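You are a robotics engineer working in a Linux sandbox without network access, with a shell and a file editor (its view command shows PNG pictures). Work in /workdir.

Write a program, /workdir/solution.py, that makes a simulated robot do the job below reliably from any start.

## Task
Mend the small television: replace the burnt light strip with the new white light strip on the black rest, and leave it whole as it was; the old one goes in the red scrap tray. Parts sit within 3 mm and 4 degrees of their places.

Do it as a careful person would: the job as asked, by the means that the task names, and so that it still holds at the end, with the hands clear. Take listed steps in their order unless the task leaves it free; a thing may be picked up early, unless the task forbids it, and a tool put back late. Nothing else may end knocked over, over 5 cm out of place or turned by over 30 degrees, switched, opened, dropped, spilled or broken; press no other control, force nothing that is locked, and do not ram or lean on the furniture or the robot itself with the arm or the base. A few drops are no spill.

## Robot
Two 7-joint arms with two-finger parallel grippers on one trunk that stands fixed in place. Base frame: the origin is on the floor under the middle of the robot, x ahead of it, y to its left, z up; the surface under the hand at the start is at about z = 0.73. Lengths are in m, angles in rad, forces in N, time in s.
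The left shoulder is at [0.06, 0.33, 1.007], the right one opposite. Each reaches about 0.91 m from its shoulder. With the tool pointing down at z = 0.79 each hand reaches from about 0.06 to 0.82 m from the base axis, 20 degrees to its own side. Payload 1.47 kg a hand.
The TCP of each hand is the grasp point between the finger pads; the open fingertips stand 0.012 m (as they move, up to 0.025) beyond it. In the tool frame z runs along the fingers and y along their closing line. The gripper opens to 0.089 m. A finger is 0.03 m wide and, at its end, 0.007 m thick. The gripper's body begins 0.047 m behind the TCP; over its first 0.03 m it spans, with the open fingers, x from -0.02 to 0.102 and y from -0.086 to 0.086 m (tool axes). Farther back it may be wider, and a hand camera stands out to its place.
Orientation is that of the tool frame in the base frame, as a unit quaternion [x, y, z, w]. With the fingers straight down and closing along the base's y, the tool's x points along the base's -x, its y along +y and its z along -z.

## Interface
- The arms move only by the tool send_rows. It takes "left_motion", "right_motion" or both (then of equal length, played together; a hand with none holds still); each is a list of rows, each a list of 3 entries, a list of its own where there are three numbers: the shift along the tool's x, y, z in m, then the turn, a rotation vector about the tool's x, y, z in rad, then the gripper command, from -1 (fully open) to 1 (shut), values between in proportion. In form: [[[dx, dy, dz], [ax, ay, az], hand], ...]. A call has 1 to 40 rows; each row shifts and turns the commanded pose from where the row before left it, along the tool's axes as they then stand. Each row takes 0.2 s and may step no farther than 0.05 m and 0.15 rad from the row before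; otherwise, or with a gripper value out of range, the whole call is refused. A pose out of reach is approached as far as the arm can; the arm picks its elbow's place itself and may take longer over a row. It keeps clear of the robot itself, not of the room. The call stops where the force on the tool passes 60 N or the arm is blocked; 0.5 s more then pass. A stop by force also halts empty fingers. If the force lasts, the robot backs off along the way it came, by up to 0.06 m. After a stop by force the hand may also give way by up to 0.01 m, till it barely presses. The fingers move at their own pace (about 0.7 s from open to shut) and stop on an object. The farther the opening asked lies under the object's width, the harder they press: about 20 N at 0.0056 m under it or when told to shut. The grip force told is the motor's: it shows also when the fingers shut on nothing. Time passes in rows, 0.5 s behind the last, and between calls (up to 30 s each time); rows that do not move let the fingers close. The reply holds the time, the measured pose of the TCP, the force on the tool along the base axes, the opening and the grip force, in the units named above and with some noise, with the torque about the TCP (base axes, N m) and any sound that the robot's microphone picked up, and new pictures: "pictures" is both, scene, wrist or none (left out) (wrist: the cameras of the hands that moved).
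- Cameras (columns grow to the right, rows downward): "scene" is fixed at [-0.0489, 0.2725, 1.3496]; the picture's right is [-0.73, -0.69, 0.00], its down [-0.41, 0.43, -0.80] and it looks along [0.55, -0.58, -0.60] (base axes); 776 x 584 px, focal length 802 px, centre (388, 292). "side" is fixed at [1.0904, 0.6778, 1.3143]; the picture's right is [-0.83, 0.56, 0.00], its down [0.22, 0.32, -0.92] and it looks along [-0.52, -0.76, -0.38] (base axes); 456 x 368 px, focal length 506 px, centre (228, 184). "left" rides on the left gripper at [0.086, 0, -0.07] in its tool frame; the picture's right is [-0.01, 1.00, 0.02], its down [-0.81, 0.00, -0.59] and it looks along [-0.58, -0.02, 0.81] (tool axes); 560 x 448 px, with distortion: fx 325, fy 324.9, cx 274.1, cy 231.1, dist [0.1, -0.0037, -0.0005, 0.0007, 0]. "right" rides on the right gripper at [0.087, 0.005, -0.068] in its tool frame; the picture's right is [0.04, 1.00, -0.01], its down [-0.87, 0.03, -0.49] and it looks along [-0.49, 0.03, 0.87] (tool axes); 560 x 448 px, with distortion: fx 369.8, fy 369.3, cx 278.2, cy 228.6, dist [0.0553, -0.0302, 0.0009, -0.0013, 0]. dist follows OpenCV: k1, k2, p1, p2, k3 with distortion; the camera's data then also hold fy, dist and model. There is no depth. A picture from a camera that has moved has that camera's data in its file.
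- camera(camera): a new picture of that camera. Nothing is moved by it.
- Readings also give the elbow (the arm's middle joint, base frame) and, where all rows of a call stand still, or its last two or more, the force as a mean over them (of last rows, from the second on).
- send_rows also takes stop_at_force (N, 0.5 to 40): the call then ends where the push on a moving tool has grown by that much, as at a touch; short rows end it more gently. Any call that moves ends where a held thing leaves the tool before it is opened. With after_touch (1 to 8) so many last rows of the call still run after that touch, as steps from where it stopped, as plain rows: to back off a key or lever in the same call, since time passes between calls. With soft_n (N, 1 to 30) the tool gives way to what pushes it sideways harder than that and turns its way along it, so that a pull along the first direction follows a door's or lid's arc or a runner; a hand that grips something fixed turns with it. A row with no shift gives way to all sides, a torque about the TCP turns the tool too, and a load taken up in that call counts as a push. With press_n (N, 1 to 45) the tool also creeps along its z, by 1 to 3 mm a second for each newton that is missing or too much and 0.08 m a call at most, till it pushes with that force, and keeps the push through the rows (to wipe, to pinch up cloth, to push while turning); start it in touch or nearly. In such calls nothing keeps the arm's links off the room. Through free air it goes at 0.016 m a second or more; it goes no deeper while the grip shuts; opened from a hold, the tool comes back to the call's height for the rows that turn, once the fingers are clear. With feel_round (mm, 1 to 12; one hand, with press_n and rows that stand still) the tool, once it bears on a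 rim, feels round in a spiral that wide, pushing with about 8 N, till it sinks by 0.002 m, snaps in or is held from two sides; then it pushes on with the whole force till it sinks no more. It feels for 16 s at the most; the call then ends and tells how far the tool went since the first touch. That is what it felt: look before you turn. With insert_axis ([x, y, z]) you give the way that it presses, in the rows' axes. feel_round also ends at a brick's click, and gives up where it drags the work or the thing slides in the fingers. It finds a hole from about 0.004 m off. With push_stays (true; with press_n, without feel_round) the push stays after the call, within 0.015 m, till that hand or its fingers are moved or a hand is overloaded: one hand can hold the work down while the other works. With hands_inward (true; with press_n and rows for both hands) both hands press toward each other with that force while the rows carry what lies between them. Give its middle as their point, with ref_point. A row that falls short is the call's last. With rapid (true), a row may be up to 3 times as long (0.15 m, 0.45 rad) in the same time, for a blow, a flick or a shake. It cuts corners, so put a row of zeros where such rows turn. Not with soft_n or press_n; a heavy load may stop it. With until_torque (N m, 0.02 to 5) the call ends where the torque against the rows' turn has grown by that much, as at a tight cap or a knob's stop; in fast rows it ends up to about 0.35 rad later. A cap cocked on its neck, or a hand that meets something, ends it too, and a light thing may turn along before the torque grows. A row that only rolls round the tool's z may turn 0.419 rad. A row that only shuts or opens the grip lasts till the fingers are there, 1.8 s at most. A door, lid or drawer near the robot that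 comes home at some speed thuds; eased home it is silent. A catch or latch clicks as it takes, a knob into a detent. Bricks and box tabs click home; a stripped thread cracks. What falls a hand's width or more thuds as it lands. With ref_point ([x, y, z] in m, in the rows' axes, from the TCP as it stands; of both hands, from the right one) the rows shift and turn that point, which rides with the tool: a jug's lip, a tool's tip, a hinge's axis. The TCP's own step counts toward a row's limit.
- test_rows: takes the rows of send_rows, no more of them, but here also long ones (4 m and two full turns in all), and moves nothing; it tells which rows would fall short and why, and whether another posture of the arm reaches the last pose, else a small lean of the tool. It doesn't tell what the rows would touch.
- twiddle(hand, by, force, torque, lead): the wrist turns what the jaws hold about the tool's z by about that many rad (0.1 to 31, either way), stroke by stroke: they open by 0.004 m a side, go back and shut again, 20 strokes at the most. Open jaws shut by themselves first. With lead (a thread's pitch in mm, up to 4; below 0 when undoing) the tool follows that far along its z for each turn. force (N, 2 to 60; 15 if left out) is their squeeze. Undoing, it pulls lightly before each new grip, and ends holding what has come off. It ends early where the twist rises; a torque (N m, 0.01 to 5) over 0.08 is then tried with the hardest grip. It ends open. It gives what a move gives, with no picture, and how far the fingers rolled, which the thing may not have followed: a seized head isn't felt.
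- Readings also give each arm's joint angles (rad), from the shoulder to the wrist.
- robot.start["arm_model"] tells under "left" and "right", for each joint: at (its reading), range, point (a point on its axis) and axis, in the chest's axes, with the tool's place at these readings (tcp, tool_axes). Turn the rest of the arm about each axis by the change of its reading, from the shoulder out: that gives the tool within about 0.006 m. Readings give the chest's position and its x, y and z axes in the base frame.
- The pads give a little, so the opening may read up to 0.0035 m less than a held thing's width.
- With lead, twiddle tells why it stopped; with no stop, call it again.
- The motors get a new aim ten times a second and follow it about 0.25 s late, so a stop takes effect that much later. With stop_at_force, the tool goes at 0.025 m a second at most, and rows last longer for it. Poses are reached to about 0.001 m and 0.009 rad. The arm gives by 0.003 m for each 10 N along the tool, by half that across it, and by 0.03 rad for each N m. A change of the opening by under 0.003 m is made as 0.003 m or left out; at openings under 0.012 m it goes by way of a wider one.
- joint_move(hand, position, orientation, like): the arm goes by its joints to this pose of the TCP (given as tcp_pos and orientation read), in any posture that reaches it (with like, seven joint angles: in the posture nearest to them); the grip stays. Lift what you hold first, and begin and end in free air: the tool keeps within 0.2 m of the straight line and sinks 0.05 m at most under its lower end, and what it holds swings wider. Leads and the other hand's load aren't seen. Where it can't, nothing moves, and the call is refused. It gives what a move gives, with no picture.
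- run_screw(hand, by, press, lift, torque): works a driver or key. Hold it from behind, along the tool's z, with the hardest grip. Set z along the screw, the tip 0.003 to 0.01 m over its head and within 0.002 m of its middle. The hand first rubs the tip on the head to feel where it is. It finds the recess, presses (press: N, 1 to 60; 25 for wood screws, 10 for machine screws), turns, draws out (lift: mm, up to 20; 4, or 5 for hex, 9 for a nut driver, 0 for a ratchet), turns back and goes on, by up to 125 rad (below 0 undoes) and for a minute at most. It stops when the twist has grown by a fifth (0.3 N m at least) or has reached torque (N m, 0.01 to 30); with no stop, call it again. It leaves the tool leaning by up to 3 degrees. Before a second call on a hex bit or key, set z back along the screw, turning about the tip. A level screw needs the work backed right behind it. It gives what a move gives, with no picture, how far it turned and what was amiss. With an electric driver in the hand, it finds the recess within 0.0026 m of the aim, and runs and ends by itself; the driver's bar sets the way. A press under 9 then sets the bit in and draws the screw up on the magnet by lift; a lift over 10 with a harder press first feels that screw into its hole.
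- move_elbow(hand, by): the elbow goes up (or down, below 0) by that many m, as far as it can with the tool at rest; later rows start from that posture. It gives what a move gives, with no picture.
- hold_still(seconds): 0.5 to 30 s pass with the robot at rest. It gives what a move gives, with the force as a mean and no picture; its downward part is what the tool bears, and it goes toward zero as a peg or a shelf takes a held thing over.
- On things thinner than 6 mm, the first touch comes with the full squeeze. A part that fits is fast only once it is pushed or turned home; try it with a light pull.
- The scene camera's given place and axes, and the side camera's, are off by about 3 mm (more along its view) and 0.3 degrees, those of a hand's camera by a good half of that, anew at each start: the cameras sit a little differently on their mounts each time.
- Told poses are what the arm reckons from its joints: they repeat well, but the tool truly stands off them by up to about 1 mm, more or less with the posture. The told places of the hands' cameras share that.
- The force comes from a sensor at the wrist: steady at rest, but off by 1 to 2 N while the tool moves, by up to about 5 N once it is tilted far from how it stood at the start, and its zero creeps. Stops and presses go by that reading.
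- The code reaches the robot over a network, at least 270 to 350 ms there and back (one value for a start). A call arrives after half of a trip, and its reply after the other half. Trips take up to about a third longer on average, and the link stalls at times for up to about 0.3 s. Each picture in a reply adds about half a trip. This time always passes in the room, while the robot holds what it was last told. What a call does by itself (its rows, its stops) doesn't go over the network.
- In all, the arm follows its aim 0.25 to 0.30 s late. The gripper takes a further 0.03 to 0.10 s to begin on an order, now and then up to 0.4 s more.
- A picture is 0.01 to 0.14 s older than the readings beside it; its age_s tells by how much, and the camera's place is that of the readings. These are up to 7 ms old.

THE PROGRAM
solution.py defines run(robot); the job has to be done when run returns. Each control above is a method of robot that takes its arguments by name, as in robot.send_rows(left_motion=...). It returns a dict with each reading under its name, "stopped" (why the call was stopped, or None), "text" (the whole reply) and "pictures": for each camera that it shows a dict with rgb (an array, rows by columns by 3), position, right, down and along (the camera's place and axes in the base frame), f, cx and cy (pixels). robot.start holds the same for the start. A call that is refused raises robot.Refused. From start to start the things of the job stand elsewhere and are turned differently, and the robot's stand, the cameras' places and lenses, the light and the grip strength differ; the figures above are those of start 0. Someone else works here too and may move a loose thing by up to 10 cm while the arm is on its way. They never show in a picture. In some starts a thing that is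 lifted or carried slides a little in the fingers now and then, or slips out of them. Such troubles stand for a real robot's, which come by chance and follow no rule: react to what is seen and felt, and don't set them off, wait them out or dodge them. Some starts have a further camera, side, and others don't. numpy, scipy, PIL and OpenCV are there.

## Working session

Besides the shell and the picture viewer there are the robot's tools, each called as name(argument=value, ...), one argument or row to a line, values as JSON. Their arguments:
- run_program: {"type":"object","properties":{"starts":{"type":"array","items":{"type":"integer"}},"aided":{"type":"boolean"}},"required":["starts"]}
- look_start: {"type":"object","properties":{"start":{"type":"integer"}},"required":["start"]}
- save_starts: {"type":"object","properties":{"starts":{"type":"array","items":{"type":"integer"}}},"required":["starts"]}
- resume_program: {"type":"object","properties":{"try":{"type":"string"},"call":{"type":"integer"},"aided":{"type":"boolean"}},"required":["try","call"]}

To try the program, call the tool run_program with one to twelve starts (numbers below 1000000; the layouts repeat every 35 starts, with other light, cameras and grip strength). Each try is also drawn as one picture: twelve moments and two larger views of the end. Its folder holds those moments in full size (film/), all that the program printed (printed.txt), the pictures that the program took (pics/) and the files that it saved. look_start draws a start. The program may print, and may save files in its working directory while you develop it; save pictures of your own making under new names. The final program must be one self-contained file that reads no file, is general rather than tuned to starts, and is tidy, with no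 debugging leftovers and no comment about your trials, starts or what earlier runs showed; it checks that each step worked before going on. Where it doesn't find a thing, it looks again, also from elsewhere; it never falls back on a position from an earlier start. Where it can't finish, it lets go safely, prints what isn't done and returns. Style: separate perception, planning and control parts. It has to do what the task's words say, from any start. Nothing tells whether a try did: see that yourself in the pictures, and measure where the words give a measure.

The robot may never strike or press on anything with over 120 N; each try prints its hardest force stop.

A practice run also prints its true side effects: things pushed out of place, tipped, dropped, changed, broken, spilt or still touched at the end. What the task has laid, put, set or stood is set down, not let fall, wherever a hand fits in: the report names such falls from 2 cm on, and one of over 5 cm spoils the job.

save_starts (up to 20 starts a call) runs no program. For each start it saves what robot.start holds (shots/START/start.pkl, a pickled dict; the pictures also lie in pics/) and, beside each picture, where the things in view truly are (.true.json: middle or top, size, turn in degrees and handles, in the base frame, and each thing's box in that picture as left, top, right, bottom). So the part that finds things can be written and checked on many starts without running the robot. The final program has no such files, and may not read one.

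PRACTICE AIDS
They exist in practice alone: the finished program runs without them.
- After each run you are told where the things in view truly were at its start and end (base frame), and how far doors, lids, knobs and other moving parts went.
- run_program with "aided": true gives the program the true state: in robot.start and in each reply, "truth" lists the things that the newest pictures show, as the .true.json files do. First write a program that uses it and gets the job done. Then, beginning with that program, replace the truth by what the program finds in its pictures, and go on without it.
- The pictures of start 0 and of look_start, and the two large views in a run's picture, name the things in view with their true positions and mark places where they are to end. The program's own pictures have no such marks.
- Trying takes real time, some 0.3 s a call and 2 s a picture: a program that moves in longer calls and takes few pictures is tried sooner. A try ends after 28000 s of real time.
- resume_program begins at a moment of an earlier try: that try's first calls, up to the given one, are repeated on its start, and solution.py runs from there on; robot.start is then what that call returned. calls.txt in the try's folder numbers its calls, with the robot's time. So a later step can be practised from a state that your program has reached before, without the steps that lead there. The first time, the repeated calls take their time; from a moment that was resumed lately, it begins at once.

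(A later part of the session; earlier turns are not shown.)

```bash
cd /workdir && wc -l src/*.py && cat src/70_job.py
```

```text
  132 src/10_geometry.py
  230 src/20_view.py
  214 src/30_parts.py
  216 src/35_finding.py
  436 src/40_planning.py
  116 src/50_control.py
  268 src/60_skills.py
  220 src/70_job.py
 1832 total

# =============================================================================
# The job
# =============================================================================

ATTEMPTS = 4    # at each step


class Repair(Worker):
    """Each step can be begun again from wherever a failed attempt has left the parts."""

    def __init__(self, robot):
        super().__init__(robot)
        self.first_views = [View(picture, self.hands.tool(name), FULL_OPENING, self.hands.mount_errors[name])
                            if name in HANDS else View(picture) for name, picture in robot.start["pictures"].items()]
        self.latched = True
        self.side = None    # of the burnt strip

    def steps(self):
        return [("find the television", self.find_set),
                ("find the new strip and the scrap tray", self.find_loose_parts),
                ("take off the screen", self.take_off_screen),
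                ("take off the diffuser", self.take_off_diffuser),
                ("tell which strip is burnt", self.find_burnt_strip),
                ("pull the first post", functools.partial(self.pull_post, 1)),
                ("pull the second post", functools.partial(self.pull_post, -1)),
                ("put the burnt strip in the scrap tray", self.scrap_old_strip),
                ("fit the new strip", self.fit_new_strip),
                ("press on the first post", functools.partial(self.refit_post, 1)),
                ("press on the second post", functools.partial(self.refit_post, -1)),
                ("put back the diffuser", self.refit_diffuser),
                ("put back the screen", self.refit_screen),
                ("click the screen home", self.click_screen)]

    def find_set(self):
        sightings = [spot_screen(view, shift(0.55, 0, 0.79), 0.6) for view in self.first_views]
        rough = required(max(filter(None, sightings), key=lambda s: s.support * s.share, default=None), "no screen")
        self.use(Bench(rough.pose, rough.growth), self.first_views)
        hand, tool = self.choose_view(self.bench.screen.corners(margin=0.04))
        views = [self.look_from(hand, tool)]
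        views.append(self.look_from(hand, required(self.planner.sidestep(hand, self.bench.screen.corners(margin=0.015)), "no view")))
        exact = required(measure_screen(views, rough.pose), "the screen doesn't show from nearby")
        self.first_views += views + [self.look("scene")]
        self.use(Bench(exact.pose, exact.growth), self.first_views)

    def find_loose_parts(self):
        for part, rest_height in ((self.bench.new_strip, 0.012), (self.bench.tray, 0.0)):
            near = raised(self.bench.on_table(part, self.bench.case.pose @ shift(-0.1)), rest_height)
            for views in ([view for view in self.first_views if view.tool is not None], self.first_views[:1]):
                if part.pose is None:
                    part.pose = self.scan(part, views, near, 0.4)
            if part.pose is None:
                self.locate(part)

    def take_off_screen(self):
        bench, screen = self.bench, self.bench.screen
        if self.latched:
            hand, _, prop, outward = required(self.planner.pry(), "the hands can't get at it")
            self.travel(OTHER[hand], screen.pose @ approach_to(prop, outward)[0], 0.0)
            _, _, prop, outward = self.pick(screen, self.planner.pry)
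            self.latched = not self.pry(prop, outward)
            self.let_go()
            if self.latched:
                raise Trouble("its catch doesn't let go")
        for side in (1, -1):
            if not self.planner.parking(screen):
                beside = bench.on_table(screen, bench.case.pose @ shift(-0.05, side * 0.3))
                self.first_views.append(self.view_of(screen.corners(beside, margin=0.04)))
                self.use(bench, self.first_views)
        _, _, place = self.pick(screen, lambda: self.planner.parking(screen))
        if screen in bench.in_set:
            self.latched = not self.pull(most_load=4.5)
            if self.latched:
                raise Trouble("its catch still holds")
            bench.put_in_set(bench.diffuser, shift(z=bench.diffuser.seat_height))
        self.set_down(place)

    def take_off_diffuser(self):
        diffuser, screen = self.bench.diffuser, self.bench.screen
        self.inspect(screen)
        place = raised(self.bench.on_table(screen, screen.pose), -diffuser.bottom)
        self.pick(diffuser, lambda: self.planner.grip(diffuser, place))
        self.set_down(place)

    def bring_over(self, panel, base, height):
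        """Carry a panel to just above its place on a base, while the other hand watches; returns that place."""
        planned = raised(base.pose, height)
        hand, grip = required(self.planner.grip(panel, planned), f"no hand can get at the {panel.name}")
        watcher = self.choose_view(np.vstack([base.corners(margin=0.005), panel.corners(raised(planned, 0.025), margin=0.005)]),
                                   [OTHER[hand]], self.planner.carry_room(hand, panel, grip, [planned, raised(planned, 0.03)]))
        if not self.track(base, self.look_from(*watcher)):
            self.locate(base)
        place = raised(level(base.pose[:3, 3], yaw_of(base.pose)), height)
        if difference(place, planned)[0] > 0.012:
            raise Trouble(f"the {base.name} has been moved")
        self.pick(panel, lambda: self.planner.grip(panel, place, hands=[hand]))
        self.carry(place)
        self.see_held(self.look_from(*watcher))
        return place

    def set_down(self, place):
        part = self.hold.part
        self.carry(place)
        if self.lower(place) > 0.006:
            raise Trouble(f"something lies where the {part.name} is to go")
        part.pose = place
        return self.release()

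    def find_burnt_strip(self):
        bench, case = self.bench, self.bench.case
        view = self.view_of(case.corners(margin=0.015))
        if not self.track(case, view):
            self.locate(case)
            raise Trouble("the case has been moved")
        redness = {side: bench.old_strip.board_redness([view], case.pose @ case.seat(side)) for side in (-1, 1)}
        self.side = max(redness, key=redness.get)
        if not redness[self.side] > redness[-self.side] + 0.1:
            raise Trouble("both strips look alike")
        bench.put_in_set(bench.old_strip, case.seat(self.side))
        for (side, end), post in bench.posts.items():
            bench.put_in_set(post, case.pin(side, end))

    def pull_post(self, end):
        case, post = self.bench.case, self.bench.posts[self.side, end]
        lane = shift(0, end * 0.08 * case.scale, -case.depth)
        self.pick(post, lambda: self.planner.grip(post, case.pose @ lane))
        if post in self.bench.in_set and not self.pull(most_load=2.0, twist=0.25):
            raise Trouble("it doesn't come off")
        self.move_held(*(raised(case.pose @ place, 0.011) for place in (case.pin(self.side, end), raised(lane, 0.002))), step=0.012)
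        self.lower(case.pose @ lane, creep=0.004)
        self.release()
        self.bench.put_in_set(post, lane)

    def scrap_old_strip(self):
        strip, tray = self.bench.old_strip, self.bench.tray
        self.inspect(tray)
        place = facing(raised(tray.pose, -tray.depth - strip.bottom), strip.pose)
        self.pick(strip, lambda: self.planner.grip(strip, place))
        self.bench.case.filled_seats = (-self.side,)
        self.set_down(place)

    def fit_new_strip(self):
        strip, case = self.bench.new_strip, self.bench.case
        strip.pose = facing(strip.pose, case.pose)
        hand, _ = self.pick(strip, lambda: self.planner.grip(strip, case.pose @ case.seat(self.side)))
        self.carry(case.pose @ case.seat(self.side))
        strip.outline_shows = False
        for height in (0.014, 0.011):
            view = self.look(hand)
            if not self.track(case, view):
                raise Trouble("not seen")
            self.see_held(view)
            self.move_held(raised(case.pose @ case.seat(self.side), height), step=0.01)
        print("short", self.lower(case.pose @ case.seat(self.side)))
        self.release()
        view = self.look(hand)
        self.track(case, view), self.track(strip, view)
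        print("seated", difference(strip.pose, case.pose @ case.seat(self.side)))
        self.bench.put_in_set(strip, case.seat(self.side))
        case.filled_seats = (-1, 1)

    def refit_post(self, end):
        case, post = self.bench.case, self.bench.posts[self.side, end]
        hand, _ = self.pick(post, lambda: self.planner.grip(post, case.pose @ case.pin(self.side, end)))
        goal = case.pose @ case.pin(self.side, end)
        self.move_held(raised(post.pose, 0.013), raised(goal, 0.011), step=0.012)
        self.look(hand)
        self.hands.heard()
        print("short", self.lower(goal))
        print("click", self.press(hand, 20.0))
        self.release()
        self.bench.put_in_set(post, case.pin(self.side, end))
        self.track(post, self.look(hand))

    def refit_diffuser(self):
        self.refit_panel(self.bench.diffuser, self.bench.case, self.bench.diffuser.seat_height)

    def refit_screen(self):
        screen, diffuser = self.bench.screen, self.bench.diffuser
        self.refit_panel(screen, diffuser, screen.seat_height - diffuser.seat_height)

    def refit_panel(self, panel, base, height):
        place, overlap = self.bring_over(panel, base, height), -panel.bottom - height
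        watcher = OTHER[self.hold.hand]
        for gap in (0.005, 0.003):
            self.move_held(raised(place, overlap + gap), step=0.005)
            self.see_held(self.look(watcher))
        self.move_held(raised(place, overlap + 0.002), step=0.005)
        print("short", self.lower(place, creep=0.03))
        self.release()
        self.track(panel, self.look(watcher))
        print("seated", (inverse(place) @ panel.pose)[:3, 3], rotation_vector(inverse(place) @ panel.pose))
        self.bench.in_set.append(panel)

    def click_screen(self):
        screen = self.bench.screen
        hand, pose = self.hover(screen, lambda: self.planner.fingertip_on(screen, -screen.depth * Z), 0.0)
        target = screen.pose @ pose
        self.go(hand, raised(target, 0.008))
        self.hands.heard()
        self.hands.touch(hand, raised(target, -0.008))
        print("click", self.press(hand, 35.0))
        self.go(hand, raised(target, HOVER))
        self.inspect(screen)


def run(robot):
    repair = Repair(robot)
    steps = repair.steps()
    for index, (name, step) in enumerate(steps):
        for _ in range(ATTEMPTS):
            try:
                step()
                break
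            except Trouble as trouble:
                print(f"Couldn't {name}: {trouble}.")
                repair.let_go()
        else:
            print("Not done:", "; ".join(name for name, _ in steps[index:]))
            break
```

```bash
cd /workdir && cat src/60_skills.py src/50_control.py
```

```text
# =============================================================================
# Skills: each joins perception, planning and control, and raises Trouble if it didn't work
# =============================================================================

@dataclass
class Hold:
    hand: str
    part: Part
    grip: np.ndarray    # the tool's pose in the part's frame


def required(result, complaint):
    if result is None:
        raise Trouble(complaint)
    return result


class Worker:
    def __init__(self, robot):
        self.hands = Hands(robot)
        self.planner = Planner(robot.start, self.hands)
        self.bench = self.hold = None

    def use(self, bench, views):
        self.bench = bench
        bench.map_mat(views)
        self.planner.use(bench)

    def idle_hands(self):
        return [hand for hand in HANDS if not (self.hold and self.hold.hand == hand)]

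    # --- Going places ---

    def go(self, hand, *poses, step=0.035):
        if self.hands.move(hand, *poses, step=step):
            raise Trouble(f"the {hand} hand was stopped on its way")

    def travel(self, hand, target, opening=None, has_priority=True):
        """Bring an empty hand to a pose, over the parts and past the other arm."""
        opening = self.hands.asked_openings[hand] if opening is None else opening
        route = self.planner.route(hand, target, opening, self.planner.body(OTHER[hand]))
        if route is None and has_priority and not self.hold:
            route = required(self.planner.route(hand, target, opening), f"the {hand} hand has no way to its place")
            self.make_way(OTHER[hand], route.swept)
        required(route, f"the {hand} hand has no free way")
        if difference(self.hands.aims[hand], route.leave)[0] > 0.005:
            self.go(hand, route.leave)
        self.hands.set_opening(hand, opening)
        if any(self.hands.swing(hand, *station) for station in route.stations):
            raise Trouble(f"the {hand} hand was stopped on its way")
        if max(difference(self.hands.aims[hand], target)) > 0.004:
            self.go(hand, target)

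    def make_way(self, hand, swept):
        """Have an idle hand leave the room that the other arm is about to sweep."""
        if gap_between(swept, self.planner.body(hand)) < ARM_GAP:
            pose = required(self.planner.waiting_pose(hand, swept), f"the {hand} hand can't make way")
            self.travel(hand, pose, has_priority=False)

    # --- Looking ---

    def look(self, camera):
        view = self.hands.look(camera)
        for hand in HANDS:
            if hand != camera:
                view.hide_balls(self.planner.body(hand))
        return view

    def choose_view(self, points, hands=None, keep_out=NOTHING, unlike=()):
        """An idle hand, and a pose from which it can see these points."""
        if self.hold:
            keep_out = np.vstack([self.planner.body(self.hold.hand), keep_out])
        return required(self.planner.viewpoint(hands or self.idle_hands(), points, keep_out, unlike), "no camera can get a view")

    def look_from(self, hand, tool):
        self.travel(hand, tool)
        return self.look(hand)

    def view_of(self, points, **wishes):
        return self.look_from(*self.choose_view(points, **wishes))

    def freedom(self, part):
        if isinstance(part, (Post, Tray)):
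            return LEVEL_AT_HEIGHT
        return LEVEL if part in self.bench.in_set and not isinstance(part, Panel) else ANY_POSE

    def track(self, part, view):
        """Update a part's pose if the view shows it at or near the place where it is thought to be."""
        sighting = best_sighting(part, [view], [part.pose], self.freedom(part), slack=0.006, least_share=0.7)
        pose = sighting.pose if sighting else self.scan(part, [view], part.pose, 0.03)
        if pose is not None:
            self.bench.note(part, pose)
        return pose is not None

    def scan(self, part, views, near, radius, least_share=0.6):
        """Search pictures for a part within a radius; its pose, or None."""
        guesses = self.bench.guesses(part, views, near, radius)
        sighting = best_sighting(part, views, guesses, self.freedom(part), 0.008, least_share)
        return sighting and facing(sighting.pose, near)

    def locate(self, part):
        """Find a part anew: round its last place from two sides, then all over the mat."""
        last = self.bench.on_table(part, self.bench.case.pose) if part.pose is None else part.pose
        round_set = [self.bench.on_table(part, self.bench.case.pose @ shift(x, y))
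                     for x, y in ((-0.17, 0), (-0.15, -0.25), (-0.15, 0.25), (0.03, -0.28), (0.03, 0.3))]
        eyes = []
        for place in [last, last] + round_set:
            with contextlib.suppress(Trouble):
                view = self.view_of(part.corners(place, margin=0.07), unlike=eyes[-1:])
                eyes.append(view.eye)
                pose = self.scan(part, [view], pose_of(last[:3, :3], (*place[:2, 3], last[2, 3])), 0.2, least_share=0.45)
                if pose is not None:
                    pose = self.scan(part, [self.view_of(part.corners(pose, margin=0.02))], pose, 0.06)
                if pose is not None:
                    return self.bench.note(part, pose)
        raise Trouble(f"the {part.name} is nowhere to be seen")

    def inspect(self, part):
        """Have an idle hand see exactly where a part is."""
        if not self.track(part, self.view_of(part.corners(margin=0.015))):
            self.locate(part)

    # --- Taking parts ---

    def hover(self, part, choose, opening):
        """Bring a hand to just above a part and take a last look. `choose` gives the hand, its pose on the part
        and whatever else; it is asked again whenever the part turns out to lie elsewhere."""
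        for _ in range(4):
            choice = required(choose(), f"no hand can get at the {part.name}")
            (hand, grip), planned = choice[:2], part.pose
            self.travel(hand, raised(planned @ grip, HOVER), opening)
            self.hands.tare(hand)
            view = self.look(hand)
            if part in self.bench.in_set and not isinstance(part, Panel) and not self.track(self.bench.case, view):
                self.locate(self.bench.case)
            elif not self.track(part, view):
                self.locate(part)
            elif np.all(difference(planned, part.pose) < np.array([0.01, 0.1])):
                self.make_way(OTHER[hand], self.planner.bodies_at(hand, [part.pose @ grip], opening))
                return choice
        raise Trouble(f"the {part.name} doesn't show where it was seen before")

    def pick(self, part, choose):
        choice = self.hover(part, choose, open_width(part))
        hand, grip = choice[:2]
        target = part.pose @ grip
        self.go(hand, raised(target, 0.018))
        feeling = 0.007 if isinstance(part, Panel) else 0.0    # a panel's low frame needs the fingers right on its sheet
        if self.hands.touch(hand, raised(target, -feeling)):
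            if self.hands.tool(hand)[2, 3] > target[2, 3] + 0.004:
                raise Trouble(f"something keeps the fingers from the {part.name}")
            self.go(hand, raised(self.hands.aims[hand], 0.0015))
        self.hands.set_opening(hand, 0.0)
        self.hold = Hold(hand, part, grip)
        self.check_hold()
        return choice

    def check_hold(self):
        hand, part, grip = vars(self.hold).values()
        part.pose = self.hands.aims[hand] @ inverse(grip)
        if not -0.004 < self.hands.opening(hand) - part.grip_width < 0.005:
            self.hold = None
            part.pose = self.bench.fallen(part)
            raise Trouble(f"the {part.name} isn't between the fingers")

    def pull(self, most_load, twist=0.0):
        """Draw the held part out of its seat, twisting it to and fro. It is free once it has risen with no more than
        its own load; else it is eased back and False is returned."""
        hand, part, grip = vars(self.hold).values()
        seated, start = part.pose, self.hands.aims[hand]
        for height in np.arange(0.005, 0.0125, 0.001 if twist else 0.003):
            self.hands.strain({hand: [raised(seated, height) @ turn(Z, angle) @ grip for angle in (twist, -twist, 0)]}, rows=4)
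            if self.hands.tool(hand)[2, 3] > start[2, 3] + 0.0045 and self.hands.load(hand) < most_load:
                self.check_hold()
                self.bench.take_from_set(part)
                return True
        self.hands.strain({hand: [start]}, rows=6)
        return False

    def pry(self, prop, outward):
        """Draw the held corner of the screen up against the other hand's prop; whether the catch let go."""
        hand, screen, _ = vars(self.hold).values()
        helper, start = OTHER[hand], self.hands.aims[hand]
        waiting, near = (screen.pose @ pose for pose in approach_to(prop, outward))
        outward, corner = screen.pose[:3, :3] @ outward, screen.pose[:3, :2] @ np.sign(prop[:2, 3])
        self.travel(helper, waiting, 0.0)
        try:
            self.go(helper, near, step=0.02)
            self.hands.touch(helper, shift(*-0.014 * outward) @ near, force=2.5, step=0.001)
            propped, up, down = self.hands.aims[helper], 0.006, 0.0
            for stage in range(20):
                squeeze = (0.0015 + 0.001 * stage) * outward
                peeled = turn(np.cross(corner, Z), 0.025 + 0.0015 * stage) @ start
                self.hands.strain({hand: [pose_of(peeled[:3, :3], start[:3, 3] + squeeze + up * Z)],
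                                   helper: [shift(*-squeeze - down * Z) @ propped]}, rows=2 if stage else 4)
                rise, slid = self.hands.tool(hand)[2, 3] - start[2, 3], propped[2, 3] - self.hands.tool(helper)[2, 3]
                if "pop" in self.hands.heard():
                    return True
                if rise > 0.004 and self.hands.load(hand) < 3.0:
                    return self.hands.opening(hand) > screen.grip_width / 2
                # The corner is kept a little off the table, and the prop at the verge of sliding.
                up += 0.001 + 0.7 * (0.0045 - rise)
                down += 0.0008 + 0.5 * (0.0004 * stage - slid)
            return False
        finally:
            risen = raised(start, max(0.002, self.hands.tool(hand)[2, 3] - start[2, 3]))
            self.hands.strain({hand: [risen], helper: [near]}, rows=5)
            self.hands.move(helper, waiting, step=0.02)

    # --- Moving and placing parts ---

    def move_held(self, *poses, step=0.025):
        """Move the held part through these poses."""
        hand, part, grip = vars(self.hold).values()
        self.make_way(OTHER[hand], self.planner.carry_room(hand, part, grip, list(poses)))
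        self.bench.take_from_set(part)
        stopped = self.hands.move(hand, *(pose @ grip for pose in poses), step=step)
        self.check_hold()
        if stopped:
            raise Trouble(f"the {part.name} was stopped on its way")

    def carry(self, goal):
        """Bring the held part to just above a place."""
        part = self.hold.part
        self.move_held(raised(part.pose, 0.004), raised(part.pose, 0.01), *self.planner.carry_path(part, goal))

    def see_held(self, view):
        """Take from a view how the part sits in the fingers."""
        hand, part, _ = vars(self.hold).values()
        if not self.track(part, view):
            raise Trouble(f"the {part.name} doesn't show in the hand")
        self.hold.grip = inverse(part.pose) @ self.hands.tool(hand)

    def lower(self, goal, creep=0.012, force=4.0):
        """Lower the held part until it bears, and tell how far above the goal that is."""
        hand, part, grip = vars(self.hold).values()
        if part.pose[2, 3] > goal[2, 3] + creep + 0.003:
            self.move_held(raised(goal, creep), step=0.012)
        self.hands.touch(hand, raised(goal @ grip, -0.005), force)
        self.check_hold()
        return part.pose[2, 3] - goal[2, 3]

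    def press(self, hand, most_force):
        """Press straight down, harder and harder, and ease off again; whether a catch was heard to take."""
        start, clicked = self.hands.aims[hand], "snap" in self.hands.heard()
        for depth in np.arange(0.002, 0.03, 0.002):
            if clicked or -self.hands.load(hand) > most_force:
                break
            self.hands.strain({hand: [raised(start, -depth)]})
            clicked = "snap" in self.hands.heard()
        self.hands.strain({hand: [raised(start, self.hands.tool(hand)[2, 3] - start[2, 3])]})
        return clicked

    def release(self):
        hand, part, _ = vars(self.hold).values()
        self.hold = None
        self.hands.set_opening(hand, open_width(part))
        self.go(hand, raised(self.hands.aims[hand], 0.02), raised(self.hands.aims[hand], HOVER))
        return hand

    def let_go(self):
        """Set down whatever is held, right where it is."""
        if self.hold:
            with contextlib.suppress(Trouble):
                part = self.hold.part
                self.lower(raised(part.pose, self.bench.table - part.corners()[:, 2].min()), creep=1.0)
                self.release()

# =============================================================================
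# Control
# =============================================================================

class Hands:
    """Moves, grips and pictures. Rows count from the commanded pose, so that pose is kept track of as `aims`.

    Each move returns whether it was stopped.
    """
    MOST_ROWS = 40

    def __init__(self, robot):
        self.robot, self.readings = robot, dict(robot.start)
        self.aims = {hand: self.tool(hand) for hand in HANDS}
        self.asked_openings = dict.fromkeys(HANDS, FULL_OPENING)
        self.zero_loads, self.sounds = dict.fromkeys(HANDS, 0.0), ""
        pictures = robot.start["pictures"]
        self.mounts = {hand: inverse(self.tool(hand)) @ View(pictures[hand]).camera for hand in HANDS}
        self.mount_errors = {hand: measure_mount_error([pictures[hand]], [self.tool(hand)])[0] for hand in HANDS}

    def tool(self, hand):
        rotation = Rotation.from_quat(self.readings[f"{hand}_orientation"]).as_matrix()
        return pose_of(rotation, self.readings[f"{hand}_tcp_pos"])

    def joints(self, hand):
        return np.array(self.readings[f"{hand}_joint angles"])

    def opening(self, hand):
        return float(np.clip(self.readings[f"{hand}_gripper_width"], 0, FULL_OPENING))

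    def load(self, hand):
        """The downward force on a hand, counted from the last `tare`."""
        return -self.readings.get(f"{hand}_mean force", self.readings[f"{hand}_ft_force"])[2] - self.zero_loads[hand]

    def tare(self, hand):
        self.zero_loads[hand] += self.load(hand)

    def heard(self):
        """The sounds since this was last asked."""
        sounds, self.sounds = self.sounds, ""
        return sounds

    def look(self, camera):
        reply = self.robot.camera(camera=camera)
        self.sounds += str(reply.get("heard", ""))
        picture = reply["pictures"][camera]
        if camera not in HANDS:
            return View(picture)
        tool = View(picture).camera @ inverse(self.mounts[camera])
        return View(picture, tool, self.opening(camera), self.mount_errors[camera])

    def move(self, hand, *poses, step=0.035, **options):
        """Go through the poses in straight lines, `step` m a row at the most."""
        path = [self.aims[hand]]
        for pose in poses:
            length, angle = difference(path[-1], pose)
            path += steps_between(path[-1], pose, int(max(length / step, angle / 0.12)) + 1)[1:]
        stopped = self._send({hand: path}, **options) or difference(path[-1], self.tool(hand))[0] > 0.005
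        # The joints' play scatters the readings round the aim, so a free hand's aim follows them only by half.
        self.aims[hand] = between(path[-1], self.tool(hand), 1.0 if stopped else 0.5)
        return stopped

    def touch(self, hand, pose, force=4.0, step=0.0015):
        """Creep toward a pose until something resists with this force."""
        start = self.aims[hand]
        stopped = self.move(hand, pose, step=step, stop_at_force=force)
        if stopped:
            way, gone = pose[:3, 3] - start[:3, 3], self.tool(hand)[:3, 3] - start[:3, 3]
            self.aims[hand] = between(start, pose, gone @ way / (way @ way))
        return stopped

    def strain(self, ways, rows=2):
        """Lead the aims of hands that are held back by what they touch through poses, and let the forces settle."""
        paths = {hand: [self.aims[hand]] for hand in ways}
        for hand, poses in ways.items():
            for pose in poses:
                paths[hand] += steps_between(paths[hand][-1], pose, rows)[1:]
        stopped = self._send({hand: path + path[-1:] * 3 for hand, path in paths.items()})
        self.aims.update({hand: self.tool(hand) if stopped else path[-1] for hand, path in paths.items()})
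        return stopped

    def swing(self, hand, pose, posture):
        """Go to a pose by the joints, or else in a straight line."""
        try:
            reply = self.robot.joint_move(hand=hand, position=pose[:3, 3].tolist(), like=posture.tolist(),
                                          orientation=Rotation.from_matrix(pose[:3, :3]).as_quat().tolist())
        except self.robot.Refused:
            return self.move(hand, pose)
        stopped = self._note(reply)
        self.aims[hand] = self.tool(hand) if stopped else pose
        return stopped

    def set_opening(self, hand, opening):
        if abs(opening - self.asked_openings[hand]) > 0.002:
            self.asked_openings[hand] = opening
            self._send({hand: [self.aims[hand]] * 3})

    def _rows(self, hand, path):
        command = float(np.clip(1 - 2 * self.asked_openings[hand] / FULL_OPENING, -1, 1))
        changes = (inverse(before) @ after for before, after in zip(path, path[1:]))
        return [[change[:3, 3].round(7).tolist(), rotation_vector(change).round(7).tolist(), command] for change in changes]

    def _send(self, paths, **options):
        for first in range(0, max(map(len, paths.values())) - 1, self.MOST_ROWS):
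            motions = {f"{hand}_motion": self._rows(hand, path[first:first + self.MOST_ROWS + 1])
                       for hand, path in paths.items()}
            if self._note(self.robot.send_rows(**motions, **options)):
                return True
        return False

    def _note(self, reply):
        self.readings = {key: value for key, value in self.readings.items() if "mean force" not in key}
        self.readings.update(reply)
        self.sounds += str(reply.get("heard", ""))
        return bool(reply["stopped"])
```

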